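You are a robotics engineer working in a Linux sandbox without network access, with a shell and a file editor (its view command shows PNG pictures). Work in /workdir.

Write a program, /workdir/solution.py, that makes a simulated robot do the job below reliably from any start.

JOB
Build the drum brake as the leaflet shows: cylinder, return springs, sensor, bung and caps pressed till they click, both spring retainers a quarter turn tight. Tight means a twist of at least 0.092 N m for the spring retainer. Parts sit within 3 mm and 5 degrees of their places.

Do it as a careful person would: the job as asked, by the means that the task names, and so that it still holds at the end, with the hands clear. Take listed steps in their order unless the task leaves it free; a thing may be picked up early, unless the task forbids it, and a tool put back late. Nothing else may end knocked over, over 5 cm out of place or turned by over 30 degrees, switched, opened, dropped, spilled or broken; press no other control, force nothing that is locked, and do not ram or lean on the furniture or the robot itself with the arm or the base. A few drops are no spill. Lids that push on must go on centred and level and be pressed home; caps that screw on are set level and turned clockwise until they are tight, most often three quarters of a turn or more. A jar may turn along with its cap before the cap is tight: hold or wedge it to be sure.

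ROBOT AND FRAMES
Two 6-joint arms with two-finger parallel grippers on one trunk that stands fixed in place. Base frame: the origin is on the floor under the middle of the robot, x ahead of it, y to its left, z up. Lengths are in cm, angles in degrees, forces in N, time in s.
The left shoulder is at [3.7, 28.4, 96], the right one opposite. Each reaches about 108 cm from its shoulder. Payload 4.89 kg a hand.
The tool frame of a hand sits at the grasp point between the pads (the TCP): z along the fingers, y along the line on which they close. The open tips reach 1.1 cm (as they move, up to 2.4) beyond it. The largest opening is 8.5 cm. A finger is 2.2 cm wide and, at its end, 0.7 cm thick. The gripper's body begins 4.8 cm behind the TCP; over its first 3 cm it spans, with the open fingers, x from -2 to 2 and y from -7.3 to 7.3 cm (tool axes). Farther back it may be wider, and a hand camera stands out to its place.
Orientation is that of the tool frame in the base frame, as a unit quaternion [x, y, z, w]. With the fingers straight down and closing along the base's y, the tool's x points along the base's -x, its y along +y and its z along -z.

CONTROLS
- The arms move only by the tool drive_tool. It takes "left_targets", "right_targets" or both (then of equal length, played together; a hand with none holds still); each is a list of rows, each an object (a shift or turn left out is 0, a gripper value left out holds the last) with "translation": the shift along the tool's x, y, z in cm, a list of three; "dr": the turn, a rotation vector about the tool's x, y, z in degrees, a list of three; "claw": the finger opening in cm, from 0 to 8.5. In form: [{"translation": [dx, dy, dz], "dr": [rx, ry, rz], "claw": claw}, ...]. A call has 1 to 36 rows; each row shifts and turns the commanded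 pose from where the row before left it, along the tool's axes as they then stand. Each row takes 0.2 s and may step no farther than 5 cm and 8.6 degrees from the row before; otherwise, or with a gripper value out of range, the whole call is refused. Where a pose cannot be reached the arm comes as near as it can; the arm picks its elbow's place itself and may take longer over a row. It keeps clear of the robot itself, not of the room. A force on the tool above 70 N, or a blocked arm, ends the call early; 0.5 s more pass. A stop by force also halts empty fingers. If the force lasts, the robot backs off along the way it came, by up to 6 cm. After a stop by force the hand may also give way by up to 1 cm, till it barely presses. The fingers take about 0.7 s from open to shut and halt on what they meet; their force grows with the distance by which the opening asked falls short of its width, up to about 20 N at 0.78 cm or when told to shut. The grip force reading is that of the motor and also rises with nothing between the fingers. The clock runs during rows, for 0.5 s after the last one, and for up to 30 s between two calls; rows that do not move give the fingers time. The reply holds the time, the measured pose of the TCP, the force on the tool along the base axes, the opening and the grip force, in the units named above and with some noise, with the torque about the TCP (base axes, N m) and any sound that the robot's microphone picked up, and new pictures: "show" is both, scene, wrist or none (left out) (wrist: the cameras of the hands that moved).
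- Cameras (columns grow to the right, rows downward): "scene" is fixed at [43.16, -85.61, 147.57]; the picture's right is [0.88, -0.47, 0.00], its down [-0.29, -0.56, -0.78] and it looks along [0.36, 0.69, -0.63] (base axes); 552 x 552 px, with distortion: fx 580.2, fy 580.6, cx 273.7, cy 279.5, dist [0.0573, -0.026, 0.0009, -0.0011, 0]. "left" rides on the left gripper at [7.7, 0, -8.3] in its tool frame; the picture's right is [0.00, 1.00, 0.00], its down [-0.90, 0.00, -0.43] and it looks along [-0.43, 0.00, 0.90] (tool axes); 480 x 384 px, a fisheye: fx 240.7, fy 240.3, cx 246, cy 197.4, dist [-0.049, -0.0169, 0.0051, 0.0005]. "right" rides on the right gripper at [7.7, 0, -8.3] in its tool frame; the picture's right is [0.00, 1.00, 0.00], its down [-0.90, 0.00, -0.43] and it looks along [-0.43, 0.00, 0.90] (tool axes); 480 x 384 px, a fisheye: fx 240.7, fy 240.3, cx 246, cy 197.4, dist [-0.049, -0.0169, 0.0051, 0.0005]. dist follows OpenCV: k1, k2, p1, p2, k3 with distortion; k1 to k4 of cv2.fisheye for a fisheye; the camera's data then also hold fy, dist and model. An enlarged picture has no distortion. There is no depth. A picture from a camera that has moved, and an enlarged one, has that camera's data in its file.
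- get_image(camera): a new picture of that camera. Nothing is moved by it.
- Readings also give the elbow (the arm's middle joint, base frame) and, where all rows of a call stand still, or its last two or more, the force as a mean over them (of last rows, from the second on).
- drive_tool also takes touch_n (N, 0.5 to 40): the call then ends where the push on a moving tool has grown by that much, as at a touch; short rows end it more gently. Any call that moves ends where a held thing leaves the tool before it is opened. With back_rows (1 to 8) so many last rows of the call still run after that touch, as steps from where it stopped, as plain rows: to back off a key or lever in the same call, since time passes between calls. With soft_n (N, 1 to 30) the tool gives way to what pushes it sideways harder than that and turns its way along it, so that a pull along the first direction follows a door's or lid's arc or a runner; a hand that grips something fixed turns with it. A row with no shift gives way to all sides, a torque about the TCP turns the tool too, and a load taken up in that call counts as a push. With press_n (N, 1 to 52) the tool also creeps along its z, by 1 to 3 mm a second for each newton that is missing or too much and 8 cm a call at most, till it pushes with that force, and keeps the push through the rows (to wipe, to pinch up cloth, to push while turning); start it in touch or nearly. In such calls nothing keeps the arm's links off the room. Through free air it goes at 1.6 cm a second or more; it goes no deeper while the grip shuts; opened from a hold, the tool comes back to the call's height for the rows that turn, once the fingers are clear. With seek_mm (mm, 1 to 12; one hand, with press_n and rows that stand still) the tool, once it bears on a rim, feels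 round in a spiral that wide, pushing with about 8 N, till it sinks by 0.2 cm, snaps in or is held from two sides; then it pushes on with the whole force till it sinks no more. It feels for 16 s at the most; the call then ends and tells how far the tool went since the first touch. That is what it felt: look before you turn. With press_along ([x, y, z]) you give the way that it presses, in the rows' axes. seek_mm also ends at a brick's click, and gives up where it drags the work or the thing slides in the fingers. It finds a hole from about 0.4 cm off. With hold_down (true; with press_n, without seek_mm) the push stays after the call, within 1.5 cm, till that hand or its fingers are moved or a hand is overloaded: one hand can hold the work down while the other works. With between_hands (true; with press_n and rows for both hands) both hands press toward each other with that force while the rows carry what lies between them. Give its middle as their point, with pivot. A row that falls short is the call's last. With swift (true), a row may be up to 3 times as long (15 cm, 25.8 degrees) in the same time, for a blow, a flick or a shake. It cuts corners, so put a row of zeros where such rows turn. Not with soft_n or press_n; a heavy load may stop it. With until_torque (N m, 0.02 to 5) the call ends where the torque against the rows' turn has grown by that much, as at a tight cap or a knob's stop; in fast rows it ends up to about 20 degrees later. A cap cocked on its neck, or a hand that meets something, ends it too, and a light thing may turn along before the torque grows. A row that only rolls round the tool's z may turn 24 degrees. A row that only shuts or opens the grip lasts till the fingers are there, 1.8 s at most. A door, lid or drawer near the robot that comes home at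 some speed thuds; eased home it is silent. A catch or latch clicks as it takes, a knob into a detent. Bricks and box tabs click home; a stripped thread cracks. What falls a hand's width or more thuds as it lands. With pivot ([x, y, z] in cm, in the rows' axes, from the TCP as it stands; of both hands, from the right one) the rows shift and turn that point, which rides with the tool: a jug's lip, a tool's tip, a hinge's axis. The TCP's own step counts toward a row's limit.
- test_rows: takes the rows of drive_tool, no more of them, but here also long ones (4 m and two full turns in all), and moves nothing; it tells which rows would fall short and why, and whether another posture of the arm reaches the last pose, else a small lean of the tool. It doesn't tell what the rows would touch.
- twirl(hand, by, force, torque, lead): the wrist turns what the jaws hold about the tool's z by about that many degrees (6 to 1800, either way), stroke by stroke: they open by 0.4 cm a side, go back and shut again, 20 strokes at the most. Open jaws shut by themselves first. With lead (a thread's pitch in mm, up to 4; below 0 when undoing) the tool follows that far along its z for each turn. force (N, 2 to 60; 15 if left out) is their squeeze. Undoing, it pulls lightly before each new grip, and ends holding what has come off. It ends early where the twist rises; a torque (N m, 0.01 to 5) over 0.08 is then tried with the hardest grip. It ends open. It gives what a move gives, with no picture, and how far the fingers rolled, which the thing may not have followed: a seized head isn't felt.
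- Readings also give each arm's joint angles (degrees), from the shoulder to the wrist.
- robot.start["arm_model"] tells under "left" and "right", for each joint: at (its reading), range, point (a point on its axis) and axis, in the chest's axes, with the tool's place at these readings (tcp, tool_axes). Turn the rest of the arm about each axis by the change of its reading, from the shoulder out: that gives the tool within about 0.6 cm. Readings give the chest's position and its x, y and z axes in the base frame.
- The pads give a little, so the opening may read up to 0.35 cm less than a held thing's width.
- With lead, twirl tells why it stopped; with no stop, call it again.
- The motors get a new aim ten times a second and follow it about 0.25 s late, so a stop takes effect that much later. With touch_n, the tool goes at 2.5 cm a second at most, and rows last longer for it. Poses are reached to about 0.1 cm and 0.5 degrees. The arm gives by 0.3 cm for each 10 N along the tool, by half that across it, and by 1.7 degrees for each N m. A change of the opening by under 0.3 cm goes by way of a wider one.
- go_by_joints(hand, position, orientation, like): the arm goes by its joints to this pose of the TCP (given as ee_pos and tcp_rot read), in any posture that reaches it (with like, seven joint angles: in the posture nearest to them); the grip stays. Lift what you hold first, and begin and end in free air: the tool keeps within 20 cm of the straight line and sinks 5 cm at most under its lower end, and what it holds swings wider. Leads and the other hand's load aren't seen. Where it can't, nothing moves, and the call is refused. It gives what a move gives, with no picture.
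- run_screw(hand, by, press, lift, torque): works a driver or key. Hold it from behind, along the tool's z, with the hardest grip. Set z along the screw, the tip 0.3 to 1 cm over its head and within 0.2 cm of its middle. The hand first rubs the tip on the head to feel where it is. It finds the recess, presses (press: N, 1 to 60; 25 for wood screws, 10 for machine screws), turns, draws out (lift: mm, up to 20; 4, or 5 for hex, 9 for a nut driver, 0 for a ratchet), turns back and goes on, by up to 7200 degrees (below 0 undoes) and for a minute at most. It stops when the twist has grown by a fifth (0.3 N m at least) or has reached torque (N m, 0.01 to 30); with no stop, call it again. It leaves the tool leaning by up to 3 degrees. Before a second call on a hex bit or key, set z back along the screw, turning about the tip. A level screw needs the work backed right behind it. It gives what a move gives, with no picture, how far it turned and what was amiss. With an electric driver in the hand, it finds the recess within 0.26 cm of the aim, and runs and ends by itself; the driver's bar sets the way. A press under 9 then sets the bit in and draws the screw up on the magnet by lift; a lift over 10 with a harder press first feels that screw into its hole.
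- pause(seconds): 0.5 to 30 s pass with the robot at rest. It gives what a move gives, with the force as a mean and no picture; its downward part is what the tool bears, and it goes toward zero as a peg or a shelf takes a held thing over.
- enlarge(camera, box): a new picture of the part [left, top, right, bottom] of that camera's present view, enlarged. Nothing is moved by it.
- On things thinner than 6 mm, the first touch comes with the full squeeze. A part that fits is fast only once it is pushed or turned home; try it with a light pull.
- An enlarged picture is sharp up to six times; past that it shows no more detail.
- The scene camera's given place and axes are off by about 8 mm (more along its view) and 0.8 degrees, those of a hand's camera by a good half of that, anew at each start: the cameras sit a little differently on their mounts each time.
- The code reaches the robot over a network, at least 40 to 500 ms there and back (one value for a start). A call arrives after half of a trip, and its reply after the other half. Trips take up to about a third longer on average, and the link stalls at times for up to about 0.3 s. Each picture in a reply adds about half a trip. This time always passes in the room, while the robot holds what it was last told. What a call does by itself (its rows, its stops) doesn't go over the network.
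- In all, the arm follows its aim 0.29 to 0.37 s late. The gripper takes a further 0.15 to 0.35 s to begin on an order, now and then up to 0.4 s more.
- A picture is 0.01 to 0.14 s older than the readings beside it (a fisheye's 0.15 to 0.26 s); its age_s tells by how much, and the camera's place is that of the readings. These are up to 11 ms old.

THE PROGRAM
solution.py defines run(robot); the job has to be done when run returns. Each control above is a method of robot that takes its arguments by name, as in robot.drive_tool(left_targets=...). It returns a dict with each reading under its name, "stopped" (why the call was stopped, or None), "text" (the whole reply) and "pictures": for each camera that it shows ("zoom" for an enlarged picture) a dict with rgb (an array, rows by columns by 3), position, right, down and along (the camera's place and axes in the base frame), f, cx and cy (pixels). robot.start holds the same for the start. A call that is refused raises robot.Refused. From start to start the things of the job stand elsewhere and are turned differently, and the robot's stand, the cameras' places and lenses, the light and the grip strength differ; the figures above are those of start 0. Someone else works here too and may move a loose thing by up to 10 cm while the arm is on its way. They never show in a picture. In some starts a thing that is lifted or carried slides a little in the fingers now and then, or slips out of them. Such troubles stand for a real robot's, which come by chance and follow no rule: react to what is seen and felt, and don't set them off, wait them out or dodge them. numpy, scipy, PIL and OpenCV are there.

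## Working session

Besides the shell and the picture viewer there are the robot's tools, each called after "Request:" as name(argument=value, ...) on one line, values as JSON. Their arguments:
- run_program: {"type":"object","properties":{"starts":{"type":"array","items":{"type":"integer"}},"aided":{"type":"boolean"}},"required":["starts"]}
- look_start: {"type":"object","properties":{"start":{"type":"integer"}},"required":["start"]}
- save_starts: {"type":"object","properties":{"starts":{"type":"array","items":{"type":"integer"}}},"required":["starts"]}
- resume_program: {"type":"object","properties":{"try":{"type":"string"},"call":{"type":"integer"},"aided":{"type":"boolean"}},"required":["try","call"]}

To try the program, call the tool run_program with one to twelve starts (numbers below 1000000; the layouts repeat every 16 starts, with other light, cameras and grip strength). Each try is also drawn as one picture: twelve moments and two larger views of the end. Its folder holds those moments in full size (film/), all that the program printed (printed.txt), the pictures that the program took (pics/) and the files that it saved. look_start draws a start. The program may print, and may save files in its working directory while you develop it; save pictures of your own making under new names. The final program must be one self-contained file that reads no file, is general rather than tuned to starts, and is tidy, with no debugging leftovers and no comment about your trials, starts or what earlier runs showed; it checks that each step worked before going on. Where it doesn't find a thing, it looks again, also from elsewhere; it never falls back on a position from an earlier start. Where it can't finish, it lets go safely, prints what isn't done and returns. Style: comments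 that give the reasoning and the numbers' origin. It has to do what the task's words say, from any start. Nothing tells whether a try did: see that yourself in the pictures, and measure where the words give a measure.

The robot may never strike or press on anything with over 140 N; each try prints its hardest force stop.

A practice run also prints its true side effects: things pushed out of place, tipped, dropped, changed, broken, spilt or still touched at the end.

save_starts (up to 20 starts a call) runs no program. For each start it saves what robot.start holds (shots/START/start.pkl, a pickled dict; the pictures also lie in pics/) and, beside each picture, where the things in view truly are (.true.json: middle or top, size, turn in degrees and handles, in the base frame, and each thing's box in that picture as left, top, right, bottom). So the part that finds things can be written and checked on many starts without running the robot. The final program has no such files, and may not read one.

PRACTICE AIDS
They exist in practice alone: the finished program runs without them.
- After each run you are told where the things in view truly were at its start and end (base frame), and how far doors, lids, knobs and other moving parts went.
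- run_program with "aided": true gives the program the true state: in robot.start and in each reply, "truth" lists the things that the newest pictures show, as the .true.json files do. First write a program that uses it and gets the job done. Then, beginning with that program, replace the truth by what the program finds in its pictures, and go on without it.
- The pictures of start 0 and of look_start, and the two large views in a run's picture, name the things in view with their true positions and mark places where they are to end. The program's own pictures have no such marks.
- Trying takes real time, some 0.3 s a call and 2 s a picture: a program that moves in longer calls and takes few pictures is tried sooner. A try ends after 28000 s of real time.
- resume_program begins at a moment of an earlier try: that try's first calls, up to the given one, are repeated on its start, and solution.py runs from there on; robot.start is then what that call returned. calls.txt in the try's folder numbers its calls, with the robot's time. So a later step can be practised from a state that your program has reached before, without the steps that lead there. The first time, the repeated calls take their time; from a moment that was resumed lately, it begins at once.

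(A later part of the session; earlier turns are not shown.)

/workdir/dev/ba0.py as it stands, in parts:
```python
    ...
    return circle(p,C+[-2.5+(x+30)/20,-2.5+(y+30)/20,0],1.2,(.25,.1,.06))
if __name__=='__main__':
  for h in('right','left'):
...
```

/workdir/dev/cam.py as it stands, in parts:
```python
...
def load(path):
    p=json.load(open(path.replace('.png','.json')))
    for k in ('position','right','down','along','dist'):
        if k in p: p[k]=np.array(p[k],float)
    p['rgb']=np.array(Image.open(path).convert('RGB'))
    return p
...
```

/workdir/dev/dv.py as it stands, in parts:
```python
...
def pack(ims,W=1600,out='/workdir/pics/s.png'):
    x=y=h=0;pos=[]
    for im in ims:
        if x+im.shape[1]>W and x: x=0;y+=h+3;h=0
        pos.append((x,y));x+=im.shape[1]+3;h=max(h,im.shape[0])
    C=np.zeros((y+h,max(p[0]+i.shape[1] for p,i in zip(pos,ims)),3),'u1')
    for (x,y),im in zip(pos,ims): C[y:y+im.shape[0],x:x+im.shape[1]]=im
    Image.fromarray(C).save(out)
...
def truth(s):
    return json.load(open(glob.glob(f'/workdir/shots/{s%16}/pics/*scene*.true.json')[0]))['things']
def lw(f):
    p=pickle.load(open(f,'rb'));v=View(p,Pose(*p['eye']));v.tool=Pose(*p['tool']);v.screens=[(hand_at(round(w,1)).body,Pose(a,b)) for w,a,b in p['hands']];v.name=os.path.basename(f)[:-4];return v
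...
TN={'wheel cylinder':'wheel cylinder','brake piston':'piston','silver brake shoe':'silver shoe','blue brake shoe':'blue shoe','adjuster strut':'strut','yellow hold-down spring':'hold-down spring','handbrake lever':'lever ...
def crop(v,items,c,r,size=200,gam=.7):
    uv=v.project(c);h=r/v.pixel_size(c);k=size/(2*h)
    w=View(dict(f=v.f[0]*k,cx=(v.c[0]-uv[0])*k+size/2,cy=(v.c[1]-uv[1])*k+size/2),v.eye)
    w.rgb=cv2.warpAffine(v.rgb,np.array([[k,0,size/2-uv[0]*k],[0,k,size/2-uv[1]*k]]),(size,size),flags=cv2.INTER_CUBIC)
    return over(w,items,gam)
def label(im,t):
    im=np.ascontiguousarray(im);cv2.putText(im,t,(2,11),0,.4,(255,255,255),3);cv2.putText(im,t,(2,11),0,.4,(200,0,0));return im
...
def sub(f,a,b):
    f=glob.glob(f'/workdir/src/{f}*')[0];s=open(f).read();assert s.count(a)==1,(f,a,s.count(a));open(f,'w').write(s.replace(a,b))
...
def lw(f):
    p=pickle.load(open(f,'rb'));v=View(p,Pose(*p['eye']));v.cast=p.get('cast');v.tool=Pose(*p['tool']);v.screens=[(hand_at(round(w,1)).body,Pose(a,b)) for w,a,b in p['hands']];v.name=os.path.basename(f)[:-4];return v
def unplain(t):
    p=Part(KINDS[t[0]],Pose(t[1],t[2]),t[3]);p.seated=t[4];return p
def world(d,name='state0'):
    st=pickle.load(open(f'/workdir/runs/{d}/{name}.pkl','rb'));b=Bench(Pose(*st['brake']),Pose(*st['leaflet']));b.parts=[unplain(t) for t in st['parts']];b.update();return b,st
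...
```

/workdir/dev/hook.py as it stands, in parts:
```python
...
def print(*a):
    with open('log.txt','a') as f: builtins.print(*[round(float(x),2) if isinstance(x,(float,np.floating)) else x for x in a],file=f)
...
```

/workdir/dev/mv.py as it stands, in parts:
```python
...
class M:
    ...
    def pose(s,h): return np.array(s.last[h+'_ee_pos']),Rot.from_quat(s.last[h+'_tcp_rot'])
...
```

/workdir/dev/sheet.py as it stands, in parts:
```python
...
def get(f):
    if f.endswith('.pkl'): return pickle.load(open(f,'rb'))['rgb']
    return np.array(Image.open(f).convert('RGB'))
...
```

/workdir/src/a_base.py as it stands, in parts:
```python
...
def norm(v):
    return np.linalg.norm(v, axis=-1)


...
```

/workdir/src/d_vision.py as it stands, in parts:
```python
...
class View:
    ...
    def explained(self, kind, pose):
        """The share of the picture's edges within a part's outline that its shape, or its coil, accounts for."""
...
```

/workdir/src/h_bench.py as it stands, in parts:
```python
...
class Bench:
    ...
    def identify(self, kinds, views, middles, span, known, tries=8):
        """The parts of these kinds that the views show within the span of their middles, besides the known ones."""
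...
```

Request:
run_program(starts=[17,18,19,20,21,22,23,25,26,29,30,31], aided=true)

```text
start 17: the program ran to its end; ended at 357 s after 159 calls; force stops 0; side effects: none; picture: runs/014_start17/film.png
truly, at the start (base frame, cm): brake piston middle [66.2, 12.3, 75.2], turned 118.0 degrees; brake piston middle [63.1, -4.3, 75.2], turned 18.0 degrees; silver brake shoe middle [81.5, 4.9, 75.9], turned -106.0 degrees; blue brake shoe middle [80.8, -27.9, 75.9], turned -79.0 degrees; adjuster strut middle [80.2, 25.7, 75.8], turned -3.0 degrees; yellow hold-down spring middle [65.2, -61.9, 75.1], turned -32.0 degrees; yellow hold-down spring middle [60.6, -32.6, 75.1], turned 2.0 degrees; handbrake lever middle [79.5, -43.9, 75.6], turned 172.0 degrees; adjuster pawl middle [65.9, -47.0, 74.7], turned 36.0 degrees; wheel cylinder middle [100.8, 28.8, 76.1], turned -13.0 degrees; red return spring middle [70.8, 34.4, 75.8], turned 35.0 degrees; green return spring middle [96.5, 17.8, 74.9], turned 100.0 degrees; spring retainer middle [76.5, -61.9, 74.4], turned 59.0 degrees; spring retainer middle [86.3, -39.0, 75.0], turned -1.0 degrees; white pivot cap middle [76.3, -56.4, 74.5], turned 46.0 degrees; white pivot cap middle [88.9, -45.2, 75.5], turned 90.0 degrees
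truly, at the end (base frame, cm): brake piston middle [66.2, 12.3, 75.2], turned 118.0 degrees; brake piston middle [63.1, -4.3, 75.2], turned 18.0 degrees; silver brake shoe middle [81.5, 4.9, 75.9], turned -106.0 degrees; blue brake shoe middle [73.0, -31.1, 75.9], turned -78.0 degrees; adjuster strut middle [80.2, 25.7, 75.8], turned -3.0 degrees; yellow hold-down spring middle [65.2, -61.9, 75.1], turned -32.0 degrees; yellow hold-down spring middle [60.6, -32.6, 75.1], turned 2.0 degrees; handbrake lever middle [79.5, -43.9, 75.6], turned 172.0 degrees; adjuster pawl middle [65.9, -47.0, 74.7], turned 36.0 degrees; wheel cylinder middle [100.8, 28.8, 76.1], turned -13.0 degrees; red return spring middle [70.8, 34.4, 75.8], turned 35.0 degrees; green return spring middle [96.5, 17.8, 74.9], turned 100.0 degrees; spring retainer middle [76.5, -61.9, 74.4], turned 59.0 degrees; spring retainer middle [86.3, -39.0, 75.0], turned -1.0 degrees; white pivot cap middle [76.3, -56.4, 74.5], turned 46.0 degrees; white pivot cap middle [88.9, -45.2, 75.5], turned 90.0 degrees

start 18: the program ran to its end; ended at 314 s after 156 calls; force stops 0; side effects: none; picture: runs/014_start18/film.png
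truly, at the start (base frame, cm): brake piston middle [61.5, 22.4, 75.2], turned 86.0 degrees; brake piston middle [70.5, 44.5, 75.2], turned 71.0 degrees; silver brake shoe middle [73.5, 12.9, 75.9], turned -96.0 degrees; blue brake shoe middle [79.5, -28.3, 75.9], turned -85.0 degrees; adjuster strut middle [79.8, 29.6, 76.2], turned -24.0 degrees; yellow hold-down spring middle [86.0, -55.5, 75.1], turned -96.0 degrees; yellow hold-down spring middle [71.7, -55.8, 75.1], turned 65.0 degrees; handbrake lever middle [105.2, -43.5, 74.6], turned 68.0 degrees; adjuster pawl middle [96.0, -28.8, 74.3], turned -53.0 degrees; wheel cylinder middle [65.2, 43.4, 76.1], turned -69.0 degrees; red return spring middle [99.7, 33.7, 75.1], turned -143.0 degrees; green return spring middle [82.1, 36.8, 75.8], turned -169.0 degrees; spring retainer middle [75.1, -49.7, 75.4], turned -10.0 degrees; spring retainer middle [69.5, -45.5, 75.4], turned -97.0 degrees; white pivot cap middle [61.4, -23.4, 74.5], turned -161.0 degrees; white pivot cap middle [62.3, -31.4, 74.5], turned -19.0 degrees
truly, at the end (base frame, cm): brake piston middle [61.5, 22.4, 75.2], turned 86.0 degrees; brake piston middle [70.5, 44.5, 75.2], turned 71.0 degrees; silver brake shoe middle [73.5, 12.9, 75.9], turned -96.0 degrees; blue brake shoe middle [79.5, -28.3, 75.9], turned -85.0 degrees; adjuster strut middle [79.8, 29.6, 76.2], turned -24.0 degrees; yellow hold-down spring middle [86.0, -55.5, 75.1], turned -96.0 degrees; yellow hold-down spring middle [71.7, -55.8, 75.1], turned 65.0 degrees; handbrake lever middle [105.2, -43.5, 74.6], turned 68.0 degrees; adjuster pawl middle [96.0, -28.8, 74.3], turned -53.0 degrees; wheel cylinder middle [65.2, 43.4, 76.1], turned -69.0 degrees; red return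 spring middle [99.7, 33.7, 75.1], turned -143.0 degrees; green return spring middle [82.1, 36.8, 75.8], turned -169.0 degrees; spring retainer middle [75.1, -49.7, 75.4], turned -10.0 degrees; spring retainer middle [69.5, -45.5, 75.4], turned -97.0 degrees; white pivot cap middle [61.4, -23.4, 74.5], turned -161.0 degrees; white pivot cap middle [62.3, -31.4, 74.5], turned -19.0 degrees

start 19: the program ran to its end; ended at 303 s after 157 calls; force stops 0; side effects: none; picture: runs/014_start19/film.png
truly, at the start (base frame, cm): brake piston middle [81.5, 52.0, 75.3], turned 77.0 degrees; brake piston middle [84.4, 35.4, 76.2], turned -32.0 degrees; silver brake shoe middle [83.0, 20.0, 75.9], turned -94.0 degrees; blue brake shoe middle [82.6, -10.5, 75.9], turned -91.0 degrees; adjuster strut middle [62.8, 27.2, 74.8], turned 124.0 degrees; yellow hold-down spring middle [89.6, -34.6, 76.1], turned 52.0 degrees; yellow hold-down spring middle [66.9, 1.8, 75.1], turned -80.0 degrees; handbrake lever middle [84.8, -49.3, 74.6], turned 57.0 degrees; adjuster pawl middle [74.9, -31.9, 75.3], turned 152.0 degrees; wheel cylinder middle [69.9, 55.5, 76.1], turned 55.0 degrees; red return spring middle [98.2, 44.6, 74.9], turned -80.0 degrees; green return spring middle [88.7, 49.7, 75.4], turned -139.0 degrees; spring retainer middle [66.2, -20.8, 74.4], turned -71.0 degrees; spring retainer middle [98.2, -32.1, 74.4], turned 5.0 degrees; white pivot cap middle [66.9, -15.8, 74.5], turned 129.0 degrees; white pivot cap middle [89.6, -25.1, 75.5], turned -12.0 degrees
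truly, at the end (base frame, cm): brake piston middle [81.5, 52.0, 75.3], turned 77.0 degrees; brake piston middle [84.4, 35.4, 76.2], turned -32.0 degrees; silver brake shoe middle [83.0, 20.0, 75.9], turned -94.0 degrees; blue brake shoe middle [82.6, -10.5, 75.9], turned -91.0 degrees; adjuster strut middle [62.8, 27.2, 74.8], turned 124.0 degrees; yellow hold-down spring middle [89.6, -34.6, 76.1], turned 52.0 degrees; yellow hold-down spring middle [66.9, 1.8, 75.1], turned -80.0 degrees; handbrake lever middle [84.8, -49.3, 74.6], turned 57.0 degrees; adjuster pawl middle [74.9, -31.9, 75.3], turned 152.0 degrees; wheel cylinder middle [69.9, 55.5, 76.1], turned 55.0 degrees; red return spring middle [98.2, 44.6, 74.9], turned -80.0 degrees; green return spring middle [88.7, 49.7, 75.4], turned -139.0 degrees; spring retainer middle [66.2, -20.8, 74.4], turned -71.0 degrees; spring retainer middle [98.2, -32.1, 74.4], turned 5.0 degrees; white pivot cap middle [66.9, -15.8, 74.5], turned 129.0 degrees; white pivot cap middle [89.6, -25.1, 75.5], turned -12.0 degrees

start 20: the program ran to its end; ended at 345 s after 158 calls; force stops 0; side effects: none; picture: runs/014_start20/film.png
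truly, at the start (base frame, cm): brake piston middle [61.9, 24.2, 75.2], turned 158.0 degrees; brake piston middle [73.9, 38.0, 75.2], turned 158.0 degrees; silver brake shoe middle [64.4, -6.8, 75.9], turned -27.0 degrees; blue brake shoe middle [75.7, -27.3, 75.9], turned -94.0 degrees; adjuster strut middle [80.1, 15.6, 75.3], turned 121.0 degrees; yellow hold-down spring middle [61.9, -31.3, 75.1], turned 94.0 degrees; yellow hold-down spring middle [90.8, -35.6, 75.1], turned 133.0 degrees; handbrake lever middle [96.7, -63.4, 74.6], turned 103.0 degrees; adjuster pawl middle [66.2, -59.6, 74.3], turned 147.0 degrees; wheel cylinder middle [97.5, 23.7, 76.1], turned -17.0 degrees; red return spring middle [86.4, 33.7, 75.9], turned -102.0 degrees; green return spring middle [100.3, 14.3, 74.9], turned -88.0 degrees; spring retainer middle [78.6, -59.9, 74.4], turned -116.0 degrees; spring retainer middle [66.4, -36.2, 74.4], turned 0.0 degrees; white pivot cap middle [97.5, -29.3, 74.5], turned -169.0 degrees; white pivot cap middle [79.6, -51.3, 75.5], turned 124.0 degrees
truly, at the end (base frame, cm): brake piston middle [61.9, 24.2, 75.2], turned 158.0 degrees; brake piston middle [73.9, 38.0, 75.2], turned 158.0 degrees; silver brake shoe middle [64.4, -6.8, 75.9], turned -27.0 degrees; blue brake shoe middle [75.7, -27.3, 75.9], turned -94.0 degrees; adjuster strut middle [80.1, 15.6, 75.3], turned 121.0 degrees; yellow hold-down spring middle [61.9, -31.3, 75.1], turned 94.0 degrees; yellow hold-down spring middle [90.8, -35.6, 75.1], turned 133.0 degrees; handbrake lever middle [96.7, -63.4, 74.6], turned 103.0 degrees; adjuster pawl middle [66.2, -59.6, 74.3], turned 147.0 degrees; wheel cylinder middle [97.5, 23.7, 76.1], turned -17.0 degrees; red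 return spring middle [86.4, 33.7, 75.9], turned -102.0 degrees; green return spring middle [100.3, 14.3, 74.9], turned -88.0 degrees; spring retainer middle [78.6, -59.9, 74.4], turned -116.0 degrees; spring retainer middle [66.4, -36.2, 74.4], turned 0.0 degrees; white pivot cap middle [97.5, -29.3, 74.5], turned -169.0 degrees; white pivot cap middle [79.6, -51.3, 75.5], turned 124.0 degrees

start 21: the program ran to its end; ended at 327 s after 159 calls; force stops 0; side effects: none; picture: runs/014_start21/film.png
truly, at the start (base frame, cm): brake piston middle [60.8, 24.7, 75.2], turned -138.0 degrees; brake piston middle [79.4, 28.7, 76.2], turned 72.0 degrees; silver brake shoe middle [72.0, 2.3, 75.9], turned -43.0 degrees; blue brake shoe middle [80.5, -24.4, 75.9], turned 85.0 degrees; adjuster strut middle [96.7, 26.0, 75.3], turned -135.0 degrees; yellow hold-down spring middle [66.7, -18.4, 75.1], turned 128.0 degrees; yellow hold-down spring middle [97.6, -22.7, 75.1], turned -149.0 degrees; handbrake lever middle [78.3, -59.2, 74.6], turned 96.0 degrees; adjuster pawl middle [96.7, -46.4, 75.7], turned 44.0 degrees; wheel cylinder middle [88.4, 38.0, 77.1], turned -108.0 degrees; red return spring middle [83.1, 40.2, 75.8], turned 94.0 degrees; green return spring middle [92.8, 10.7, 74.9], turned -97.0 degrees; spring retainer middle [69.5, -39.9, 75.4], turned -27.0 degrees; spring retainer middle [62.0, -27.3, 74.4], turned -49.0 degrees; white pivot cap middle [64.2, -42.5, 75.5], turned -60.0 degrees; white pivot cap middle [82.7, -38.6, 75.5], turned 131.0 degrees
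truly, at the end (base frame, cm): brake piston middle [60.8, 24.7, 75.2], turned -138.0 degrees; brake piston middle [79.4, 28.7, 76.2], turned 72.0 degrees; silver brake shoe middle [72.0, 2.3, 75.9], turned -43.0 degrees; blue brake shoe middle [80.5, -24.4, 75.9], turned 85.0 degrees; adjuster strut middle [96.7, 26.0, 75.3], turned -135.0 degrees; yellow hold-down spring middle [66.7, -18.4, 75.1], turned 128.0 degrees; yellow hold-down spring middle [97.6, -22.7, 75.1], turned -149.0 degrees; handbrake lever middle [78.3, -59.2, 74.6], turned 96.0 degrees; adjuster pawl middle [96.7, -46.4, 75.7], turned 44.0 degrees; wheel cylinder middle [88.4, 38.0, 77.1], turned -108.0 degrees; red return spring middle [83.1, 40.2, 75.8], turned 94.0 degrees; green return spring middle [92.8, 10.7, 74.9], turned -97.0 degrees; spring retainer middle [69.5, -39.9, 75.4], turned -27.0 degrees; spring retainer middle [62.0, -27.3, 74.4], turned -49.0 degrees; white pivot cap middle [64.2, -42.5, 75.5], turned -60.0 degrees; white pivot cap middle [82.7, -38.6, 75.5], turned 131.0 degrees

start 22: the program ran to its end; ended at 348 s after 158 calls; force stops 0; side effects: none; picture: runs/014_start22/film.png
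truly, at the start (base frame, cm): brake piston middle [75.7, 30.1, 76.2], turned -93.0 degrees; brake piston middle [61.9, 29.5, 75.2], turned 2.0 degrees; silver brake shoe middle [70.1, 14.9, 75.9], turned 109.0 degrees; blue brake shoe middle [81.5, -18.0, 75.9], turned -81.0 degrees; adjuster strut middle [100.8, 35.6, 74.8], turned 76.0 degrees; yellow hold-down spring middle [105.3, -27.7, 75.1], turned 19.0 degrees; yellow hold-down spring middle [90.7, -40.3, 76.1], turned 36.0 degrees; handbrake lever middle [105.5, -36.0, 74.6], turned 179.0 degrees; adjuster pawl middle [85.3, -51.6, 74.3], turned -124.0 degrees; wheel cylinder middle [92.5, 41.8, 77.1], turned 48.0 degrees; red return spring middle [75.9, 46.9, 74.9], turned 3.0 degrees; green return spring middle [89.0, 23.2, 74.9], turned 157.0 degrees; spring retainer middle [60.9, -39.9, 74.4], turned -172.0 degrees; spring retainer middle [72.6, -38.3, 75.4], turned 117.0 degrees; white pivot cap middle [70.5, -50.5, 74.5], turned -115.0 degrees; white pivot cap middle [80.3, -36.7, 75.5], turned -93.0 degrees
truly, at the end (base frame, cm): brake piston middle [75.7, 30.1, 76.2], turned -93.0 degrees; brake piston middle [61.9, 29.5, 75.2], turned 2.0 degrees; silver brake shoe middle [70.1, 14.9, 75.9], turned 109.0 degrees; blue brake shoe middle [81.5, -18.0, 75.9], turned -81.0 degrees; adjuster strut middle [100.8, 35.6, 74.8], turned 76.0 degrees; yellow hold-down spring middle [105.3, -27.7, 75.1], turned 19.0 degrees; yellow hold-down spring middle [90.7, -40.3, 76.1], turned 36.0 degrees; handbrake lever middle [105.5, -36.0, 74.6], turned 179.0 degrees; adjuster pawl middle [85.3, -51.6, 74.3], turned -124.0 degrees; wheel cylinder middle [92.5, 41.8, 77.1], turned 48.0 degrees; red return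 spring middle [75.9, 46.9, 74.9], turned 3.0 degrees; green return spring middle [89.0, 23.2, 74.9], turned 157.0 degrees; spring retainer middle [60.9, -39.9, 74.4], turned -172.0 degrees; spring retainer middle [72.6, -38.3, 75.4], turned 117.0 degrees; white pivot cap middle [70.5, -50.5, 74.5], turned -115.0 degrees; white pivot cap middle [80.3, -36.7, 75.5], turned -93.0 degrees

start 23: the program ran to its end; ended at 328 s after 158 calls; force stops 0; side effects: none; picture: runs/014_start23/film.png
truly, at the start (base frame, cm): brake piston middle [68.8, 24.8, 75.2], turned 167.0 degrees; brake piston middle [64.1, 17.6, 75.2], turned 49.0 degrees; silver brake shoe middle [82.4, 13.4, 75.9], turned -104.0 degrees; blue brake shoe middle [72.5, -11.8, 75.9], turned -107.0 degrees; adjuster strut middle [81.8, 38.9, 75.8], turned -99.0 degrees; yellow hold-down spring middle [85.7, -30.5, 76.1], turned 143.0 degrees; yellow hold-down spring middle [90.8, -14.4, 75.1], turned 98.0 degrees; handbrake lever middle [111.5, -35.8, 74.6], turned -57.0 degrees; adjuster pawl middle [61.4, -30.8, 74.3], turned 88.0 degrees; wheel cylinder middle [92.7, 49.4, 75.2], turned -11.0 degrees; red return spring middle [71.2, 40.6, 75.5], turned 74.0 degrees; green return spring middle [87.4, 35.8, 75.9], turned 95.0 degrees; spring retainer middle [78.0, -30.1, 75.4], turned -74.0 degrees; spring retainer middle [65.0, -48.6, 74.4], turned -106.0 degrees; white pivot cap middle [94.1, -21.2, 74.5], turned 50.0 degrees; white pivot cap middle [80.5, -24.4, 74.5], turned -33.0 degrees
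truly, at the end (base frame, cm): brake piston middle [68.8, 24.8, 75.2], turned 167.0 degrees; brake piston middle [64.1, 17.6, 75.2], turned 49.0 degrees; silver brake shoe middle [82.4, 13.4, 75.9], turned -104.0 degrees; blue brake shoe middle [72.5, -11.8, 75.9], turned -107.0 degrees; adjuster strut middle [81.8, 38.9, 75.8], turned -99.0 degrees; yellow hold-down spring middle [85.7, -30.5, 76.1], turned 143.0 degrees; yellow hold-down spring middle [90.8, -14.4, 75.1], turned 98.0 degrees; handbrake lever middle [111.5, -35.8, 74.6], turned -57.0 degrees; adjuster pawl middle [61.4, -30.8, 74.3], turned 88.0 degrees; wheel cylinder middle [92.7, 49.4, 75.2], turned -11.0 degrees; red return spring middle [71.2, 40.6, 75.5], turned 74.0 degrees; green return spring middle [87.4, 35.8, 75.9], turned 95.0 degrees; spring retainer middle [78.0, -30.1, 75.4], turned -74.0 degrees; spring retainer middle [65.0, -48.6, 74.4], turned -106.0 degrees; white pivot cap middle [94.1, -21.2, 74.5], turned 50.0 degrees; white pivot cap middle [80.5, -24.4, 74.5], turned -33.0 degrees

start 25: the program ran to its end; ended at 355 s after 157 calls; force stops 0; side effects: none; picture: runs/014_start25/film.png
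truly, at the start (base frame, cm): brake piston middle [87.5, 42.3, 75.2], turned 138.0 degrees; brake piston middle [100.1, 38.9, 75.3], turned 88.0 degrees; silver brake shoe middle [79.7, 14.3, 75.9], turned -84.0 degrees; blue brake shoe middle [86.8, -28.9, 75.9], turned -92.0 degrees; adjuster strut middle [82.9, 27.8, 75.8], turned 136.0 degrees; yellow hold-down spring middle [76.8, -46.8, 76.1], turned -138.0 degrees; yellow hold-down spring middle [72.4, -44.2, 76.1], turned -111.0 degrees; handbrake lever middle [86.9, -56.4, 74.6], turned 123.0 degrees; adjuster pawl middle [86.8, -42.9, 75.3], turned 170.0 degrees; wheel cylinder middle [62.2, 28.2, 76.1], turned -104.0 degrees; red return spring middle [66.4, 6.8, 74.9], turned 92.0 degrees; green return spring middle [100.2, 31.4, 74.9], turned 91.0 degrees; spring retainer middle [76.4, -56.0, 74.4], turned 41.0 degrees; spring retainer middle [63.4, -34.5, 75.0], turned -128.0 degrees; white pivot cap middle [93.4, -38.2, 75.5], turned 76.0 degrees; white pivot cap middle [62.3, -5.9, 74.5], turned -175.0 degrees
truly, at the end (base frame, cm): brake piston middle [87.5, 42.3, 75.2], turned 138.0 degrees; brake piston middle [100.1, 38.9, 75.3], turned 88.0 degrees; silver brake shoe middle [79.7, 14.3, 75.9], turned -84.0 degrees; blue brake shoe middle [86.8, -28.9, 75.9], turned -92.0 degrees; adjuster strut middle [82.9, 27.8, 75.8], turned 136.0 degrees; yellow hold-down spring middle [76.8, -46.8, 76.1], turned -138.0 degrees; yellow hold-down spring middle [72.4, -44.2, 76.1], turned -111.0 degrees; handbrake lever middle [86.9, -56.4, 74.6], turned 123.0 degrees; adjuster pawl middle [86.8, -42.9, 75.3], turned 170.0 degrees; wheel cylinder middle [62.2, 28.2, 76.1], turned -104.0 degrees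; red return spring middle [66.4, 6.8, 74.9], turned 92.0 degrees; green return spring middle [100.2, 31.4, 74.9], turned 91.0 degrees; spring retainer middle [76.4, -56.0, 74.4], turned 41.0 degrees; spring retainer middle [63.4, -34.5, 75.0], turned -128.0 degrees; white pivot cap middle [93.4, -38.2, 75.5], turned 76.0 degrees; white pivot cap middle [62.3, -5.9, 74.5], turned -175.0 degrees

start 26: the program ran to its end; ended at 329 s after 157 calls; force stops 0; side effects: none; picture: runs/014_start26/film.png
truly, at the start (base frame, cm): brake piston middle [66.1, 14.0, 75.2], turned 144.0 degrees; brake piston middle [75.7, 52.0, 75.2], turned -177.0 degrees; silver brake shoe middle [80.4, 23.7, 75.9], turned 96.0 degrees; blue brake shoe middle [74.1, -13.0, 75.9], turned -97.0 degrees; adjuster strut middle [95.1, 46.0, 75.5], turned 65.0 degrees; yellow hold-down spring middle [97.6, -3.7, 75.1], turned -150.0 degrees; yellow hold-down spring middle [59.4, -15.2, 75.1], turned -23.0 degrees; handbrake lever middle [87.4, -32.1, 75.6], turned 24.0 degrees; adjuster pawl middle [95.2, -19.2, 74.3], turned 9.0 degrees; wheel cylinder middle [85.5, 40.5, 77.1], turned -84.0 degrees; red return spring middle [102.5, 27.5, 74.5], turned 23.0 degrees; green return spring middle [64.8, 47.5, 75.1], turned -146.0 degrees; spring retainer middle [71.9, -44.1, 74.4], turned -27.0 degrees; spring retainer middle [75.5, -34.6, 75.4], turned -172.0 degrees; white pivot cap middle [97.0, -44.0, 74.5], turned 45.0 degrees; white pivot cap middle [69.1, -22.3, 74.5], turned -162.0 degrees
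truly, at the end (base frame, cm): brake piston middle [66.1, 14.0, 75.2], turned 144.0 degrees; brake piston middle [75.7, 52.0, 75.2], turned -177.0 degrees; silver brake shoe middle [80.4, 23.7, 75.9], turned 96.0 degrees; blue brake shoe middle [74.1, -13.0, 75.9], turned -97.0 degrees; adjuster strut middle [95.1, 46.0, 75.5], turned 65.0 degrees; yellow hold-down spring middle [97.6, -3.7, 75.1], turned -150.0 degrees; yellow hold-down spring middle [59.4, -15.2, 75.1], turned -23.0 degrees; handbrake lever middle [87.4, -32.1, 75.6], turned 24.0 degrees; adjuster pawl middle [95.2, -19.2, 74.3], turned 9.0 degrees; wheel cylinder middle [85.5, 40.5, 77.1], turned -84.0 degrees; red return spring middle [102.5, 27.5, 74.5], turned 23.0 degrees; green return spring middle [64.8, 47.5, 75.1], turned -146.0 degrees; spring retainer middle [71.9, -44.1, 74.4], turned -27.0 degrees; spring retainer middle [75.5, -34.6, 75.4], turned -172.0 degrees; white pivot cap middle [97.0, -44.0, 74.5], turned 45.0 degrees; white pivot cap middle [69.1, -22.3, 74.5], turned -162.0 degrees

start 29: the program ran to its end; ended at 367 s after 157 calls; force stops 0; side effects: none; picture: runs/014_start29/film.png
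truly, at the start (base frame, cm): brake piston middle [61.7, 25.1, 75.2], turned -82.0 degrees; brake piston middle [70.1, 39.8, 76.2], turned -82.0 degrees; silver brake shoe middle [84.5, 17.5, 75.9], turned -85.0 degrees; blue brake shoe middle [80.9, -23.0, 75.9], turned 76.0 degrees; adjuster strut middle [64.4, 44.8, 75.5], turned -90.0 degrees; yellow hold-down spring middle [71.3, -47.4, 74.7], turned -13.0 degrees; yellow hold-down spring middle [70.3, -38.0, 76.1], turned 33.0 degrees; handbrake lever middle [73.2, -53.3, 74.6], turned 64.0 degrees; adjuster pawl middle [62.3, -48.1, 74.3], turned -103.0 degrees; wheel cylinder middle [99.2, 41.9, 76.1], turned 130.0 degrees; red return spring middle [76.8, 43.0, 75.8], turned 96.0 degrees; green return spring middle [82.0, 33.1, 76.2], turned 166.0 degrees; spring retainer middle [87.7, -54.8, 74.4], turned -135.0 degrees; spring retainer middle [71.0, -10.8, 74.4], turned 89.0 degrees; white pivot cap middle [98.0, -47.8, 74.5], turned -55.0 degrees; white pivot cap middle [62.7, -23.5, 74.5], turned 78.0 degrees
truly, at the end (base frame, cm): brake piston middle [61.7, 25.1, 75.2], turned -82.0 degrees; brake piston middle [70.1, 39.8, 76.2], turned -82.0 degrees; silver brake shoe middle [84.5, 17.5, 75.9], turned -85.0 degrees; blue brake shoe middle [80.9, -23.0, 75.9], turned 76.0 degrees; adjuster strut middle [64.4, 44.8, 75.5], turned -90.0 degrees; yellow hold-down spring middle [71.3, -47.4, 74.7], turned -13.0 degrees; yellow hold-down spring middle [70.3, -38.0, 76.1], turned 33.0 degrees; handbrake lever middle [73.2, -53.3, 74.6], turned 64.0 degrees; adjuster pawl middle [62.3, -48.1, 74.3], turned -103.0 degrees; wheel cylinder middle [99.2, 41.9, 76.1], turned 130.0 degrees; red return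 spring middle [76.8, 43.0, 75.8], turned 96.0 degrees; green return spring middle [82.0, 33.1, 76.2], turned 166.0 degrees; spring retainer middle [87.7, -54.8, 74.4], turned -135.0 degrees; spring retainer middle [71.0, -10.8, 74.4], turned 89.0 degrees; white pivot cap middle [98.0, -47.8, 74.5], turned -55.0 degrees; white pivot cap middle [62.7, -23.5, 74.5], turned 78.0 degrees

start 30: the program ran to its end; ended at 357 s after 157 calls; force stops 0; side effects: none; picture: runs/014_start30/film.png
truly, at the start (base frame, cm): brake piston middle [88.7, 42.7, 75.2], turned -116.0 degrees; brake piston middle [71.5, 37.5, 76.2], turned 76.0 degrees; silver brake shoe middle [72.6, 6.9, 75.9], turned -83.0 degrees; blue brake shoe middle [88.8, -23.6, 75.9], turned -87.0 degrees; adjuster strut middle [80.4, 26.8, 76.7], turned 5.0 degrees; yellow hold-down spring middle [66.8, -6.8, 75.1], turned 159.0 degrees; yellow hold-down spring middle [62.7, -29.0, 75.1], turned -87.0 degrees; handbrake lever middle [108.0, -34.0, 74.6], turned 22.0 degrees; adjuster pawl middle [90.4, -40.8, 75.3], turned -112.0 degrees; wheel cylinder middle [70.1, 18.3, 76.1], turned 60.0 degrees; red return spring middle [64.4, 39.3, 75.1], turned -107.0 degrees; green return spring middle [78.5, 35.7, 75.5], turned 111.0 degrees; spring retainer middle [73.7, -19.5, 74.4], turned 155.0 degrees; spring retainer middle [66.3, -34.4, 75.0], turned -6.0 degrees; white pivot cap middle [100.8, -52.4, 74.5], turned 5.0 degrees; white pivot cap middle [78.8, -46.0, 75.5], turned 97.0 degrees
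truly, at the end (base frame, cm): brake piston middle [88.7, 42.7, 75.2], turned -116.0 degrees; brake piston middle [71.5, 37.5, 76.2], turned 76.0 degrees; silver brake shoe middle [72.6, 6.9, 75.9], turned -83.0 degrees; blue brake shoe middle [88.8, -23.6, 75.9], turned -87.0 degrees; adjuster strut middle [80.4, 26.8, 76.7], turned 5.0 degrees; yellow hold-down spring middle [66.8, -6.8, 75.1], turned 159.0 degrees; yellow hold-down spring middle [62.7, -29.0, 75.1], turned -87.0 degrees; handbrake lever middle [108.0, -34.0, 74.6], turned 22.0 degrees; adjuster pawl middle [90.4, -40.8, 75.3], turned -112.0 degrees; wheel cylinder middle [70.1, 18.3, 76.1], turned 60.0 degrees; red return spring middle [64.4, 39.3, 75.1], turned -107.0 degrees; green return spring middle [78.5, 35.7, 75.5], turned 111.0 degrees; spring retainer middle [73.7, -19.5, 74.4], turned 155.0 degrees; spring retainer middle [66.3, -34.4, 75.0], turned -6.0 degrees; white pivot cap middle [100.8, -52.4, 74.5], turned 5.0 degrees; white pivot cap middle [78.8, -46.0, 75.5], turned 97.0 degrees

start 31: the program ran to its end; ended at 335 s after 157 calls; force stops 0; side effects: none; picture: runs/014_start31/film.png
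truly, at the start (base frame, cm): brake piston middle [70.4, 33.8, 76.2], turned 175.0 degrees; brake piston middle [90.1, 42.6, 75.2], turned -139.0 degrees; silver brake shoe middle [80.5, 13.7, 75.9], turned -82.0 degrees; blue brake shoe middle [76.9, -24.0, 75.9], turned 93.0 degrees; adjuster strut middle [98.8, 26.6, 74.8], turned 101.0 degrees; yellow hold-down spring middle [98.0, -11.8, 75.1], turned -54.0 degrees; yellow hold-down spring middle [81.5, -39.1, 76.1], turned 24.0 degrees; handbrake lever middle [96.7, -37.8, 74.6], turned 18.0 degrees; adjuster pawl middle [75.4, -57.9, 74.3], turned 6.0 degrees; wheel cylinder middle [61.8, 31.6, 76.1], turned 117.0 degrees; red return spring middle [79.6, 35.1, 75.9], turned -40.0 degrees; green return spring middle [96.1, 7.7, 74.9], turned -107.0 degrees; spring retainer middle [90.5, -49.1, 75.4], turned -149.0 degrees; spring retainer middle [67.0, -15.3, 74.4], turned 73.0 degrees; white pivot cap middle [71.0, -44.9, 75.5], turned -154.0 degrees; white pivot cap middle [78.6, -52.2, 74.5], turned -69.0 degrees
truly, at the end (base frame, cm): brake piston middle [70.4, 33.8, 76.2], turned 175.0 degrees; brake piston middle [90.1, 42.6, 75.2], turned -139.0 degrees; silver brake shoe middle [80.5, 13.7, 75.9], turned -82.0 degrees; blue brake shoe middle [76.9, -24.0, 75.9], turned 93.0 degrees; adjuster strut middle [98.8, 26.6, 74.8], turned 101.0 degrees; yellow hold-down spring middle [98.0, -11.8, 75.1], turned -54.0 degrees; yellow hold-down spring middle [81.5, -39.1, 76.1], turned 24.0 degrees; handbrake lever middle [96.7, -37.8, 74.6], turned 18.0 degrees; adjuster pawl middle [75.4, -57.9, 74.3], turned 6.0 degrees; wheel cylinder middle [61.8, 31.6, 76.1], turned 117.0 degrees; red return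 spring middle [79.6, 35.1, 75.9], turned -40.0 degrees; green return spring middle [96.1, 7.7, 74.9], turned -107.0 degrees; spring retainer middle [90.5, -49.1, 75.4], turned -149.0 degrees; spring retainer middle [67.0, -15.3, 74.4], turned 73.0 degrees; white pivot cap middle [71.0, -44.9, 75.5], turned -154.0 degrees; white pivot cap middle [78.6, -52.2, 74.5], turned -69.0 degrees
```

```bash
cd /workdir
for d in runs/014*; do echo $d $(sed -n '2p;4,$p' $d/log.txt | cut -c1-28 | tr '\n' ';'); done
cat > dev/e_close.py <<'E'
from dv import *
from multiprocessing import Pool
cv2.setNumThreads(1)
def one(d):
    b,st=world(d);s=int(d.split('start')[1]);out=[]
    for tag,t,names in pickle.load(open(f'/workdir/runs/{d}/cases.pkl','rb')):
        lead=unplain(t);vs=[lw(f'/workdir/runs/{d}/{n}.pkl') for n in names]
        if len(sys.argv)>1 and not any(a in lead.kind.name for a in sys.argv[1:]): continue
        kinds=[k for k in KINDS if k is lead.kind or k.round and lead.kind.round];t0=time.process_time()
        found,every=b.identify(kinds,vs,[lead.middle]*2,(1.5,1.5),[],tries=4)
        best={}
        for p in sorted(every,key=lambda p:p.score): best[p.kind]=p
        out.append(dict(d=d,tag=tag,names=names,lead=t,t=time.process_time()-t0,res=[((KINDS.index(p.kind),p.pose.p,p.pose.R,p.score,0),np.mean([v.explained(p.kind,p.pose) for v in vs]),min([norm(p.middle-x['centre']) for x in truth(s) if TN.get(x['name'],x['name'])==p.kind.name] or [-1])) for p in sorted(best.values(),key=lambda p:-p.score)],near=min([(norm(lead.middle-x['centre']),TN.get(x['name'],x['name'])) for x in truth(s)])))
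    return out
if __name__=='__main__':
    R=sum(Pool(2).map(one,['013_start0']+[os.path.basename(x) for x in sorted(glob.glob('/workdir/runs/014*'))],1),[])
    pickle.dump(R,open('close.pkl','wb'))
    for k in KINDS:
        rows=[r for r in R if r['tag']=='T' and r['near'][1]==k.name and r['near'][0]<1.5 and KINDS[r['lead'][0]] is k]
        own=[[x for x in r['res'] if KINDS[x[0][0]] is k] for r in rows];own=np.array([(o[0][0][3],o[0][1],o[0][2]) if o else (0,0,9) for o in own])
        oth=[max([x[0][3] for x in r['res'] if KINDS[x[0][0]] is not k] or [0]) for r in rows]
        if rows: print(k.name[:8].ljust(8),len(rows),'score',np.percentile(own[:,0],[0,10,50]).round(2),'expl',np.percentile(own[:,1],[0,10,50]).round(2),'err',np.percentile(own[:,2],[50,90,100]).round(2),'rival',np.percentile(oth,[50,100]).round(2),'lost',(own[:,0]<oth).sum(),'t',round(np.mean([r['t'] for r in rows]),1))
E
cd dev; time python e_close.py
```

```text
runs/014_start17 cal [ 80.51 -10.99 77.02] [;done 159 356.6 24.05 284.5;
runs/014_start18 cal [80.47 -6. 77. ] [arr;done 156 313.8 24.29 281.81;
runs/014_start19 cal [80.47 4. 77.02] [arr;done 157 302.4 23.47 281.9;
runs/014_start20 cal [ 80.49 -11. 77.05] [;done 158 344.4 24.88 282.02;
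runs/014_start21 cal [80.48 -6. 77.03] [arr;done 159 327.2 24.7 282.42;
runs/014_start22 cal [80.48 -1.01 77.02] [arr;done 158 347.8 24.08 283.4;
runs/014_start23 cal [80.5 -1.02 77.02] [arr;done 158 328.2 24.56 280.39;
runs/014_start25 cal [80.49 -6. 77.01] [arr;no lead spring retainer;done 157 354.2 24.78 282.4;
runs/014_start26 cal [80.5 4.01 77.01] [arr;done 157 328.1 24.36 281.84;
runs/014_start29 cal [80.48 -1. 77.01] [arr;done 157 366.7 24.72 281.66;
runs/014_start30 cal [80.49 -6.01 77.02] [arr;done 157 356.9 24.45 285.95;
runs/014_start31 cal [80.49 -6. 77.03] [arr;done 157 334.9 24.15 286.7;
wheel cy 13 score [0.46 0.56 0.64] expl [0.54 0.83 0.86] err [0.05 0.08 0.1 ] rival [0. 0.] lost 0 t 0.2
piston   26 score [0.51 0.67 0.79] expl [0.78 0.81 0.85] err [0.05 0.09 0.1 ] rival [0.1  0.37] lost 0 t 0.3
blue sho 13 score [0.6  0.64 0.68] expl [0.76 0.8  0.88] err [0.09 0.11 0.12] rival [0. 0.] lost 0 t 0.3
silver s 13 score [0.6  0.62 0.66] expl [0.38 0.48 0.52] err [0.06 0.1  0.12] rival [0. 0.] lost 0 t 0.3
strut    13 score [0.71 0.73 0.74] expl [0.99 1.   1.  ] err [0.06 0.09 0.12] rival [0. 0.] lost 0 t 0.3
red retu 13 score [0.35 0.43 0.74] expl [0.92 0.97 1.  ] err [0.25 0.48 0.76] rival [0. 0.] lost 0 t 0.3
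green re 13 score [0.56 0.57 0.66] expl [1. 1. 1.] err [0.22 0.29 0.58] rival [0. 0.] lost 0 t 0.2
hold-dow 26 score [0.51 0.71 0.75] expl [0.95 0.96 0.98] err [0.06 0.07 0.11] rival [0.54 0.62] lost 0 t 0.5
spring r 26 score [0.32 0.52 0.66] expl [0.67 0.77 0.8 ] err [0.1  0.13 0.27] rival [0.42 0.51] lost 1 t 0.4
pawl     13 score [0.32 0.64 0.7 ] expl [0.99 1.   1.  ] err [0.04 0.08 0.21] rival [0. 0.] lost 0 t 0.2
lever    13 score [0.53 0.62 0.65] expl [0.7  0.74 0.79] err [0.05 0.11 0.11] rival [0. 0.] lost 0 t 0.3
pivot ca 26 score [0.76 0.8  0.83] expl [0.85 0.86 0.87] err [0.06 0.07 0.09] rival [0.48 0.55] lost 0 t 0.4
real	0m55.850s
user	1m43.487s
sys	0m0.912s
```

```bash
cd /workdir; cat > dev/v_close.py <<'E'
from dv import *
R=pickle.load(open('close.pkl','rb'));ims=[]
for r in R:
    if not r['res']: continue
    t,ex,err=r['res'][0];p=unplain(t);k=p.kind;sc=p.score;tag=r['tag'];near=r['near']
    if eval(sys.argv[1]):
        for n in r['names']:
            v=lw(f"/workdir/runs/{r['d']}/{n}.pkl");ims.append(label(crop(v,[(p.body,p.pose)],p.middle,p.body.radius+.7,int(sys.argv[2])),f"{r['d'][9:]} {k.name[:8]} {sc:.2f} e{err:.2f}"))
print(len(ims));pack(ims[:int(1640*1100/int(sys.argv[2])**2)],1640)
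E
cd dev; python v_close.py "tag=='T' and (sc<.6 or err>.3)" 200
```

```text
42
```

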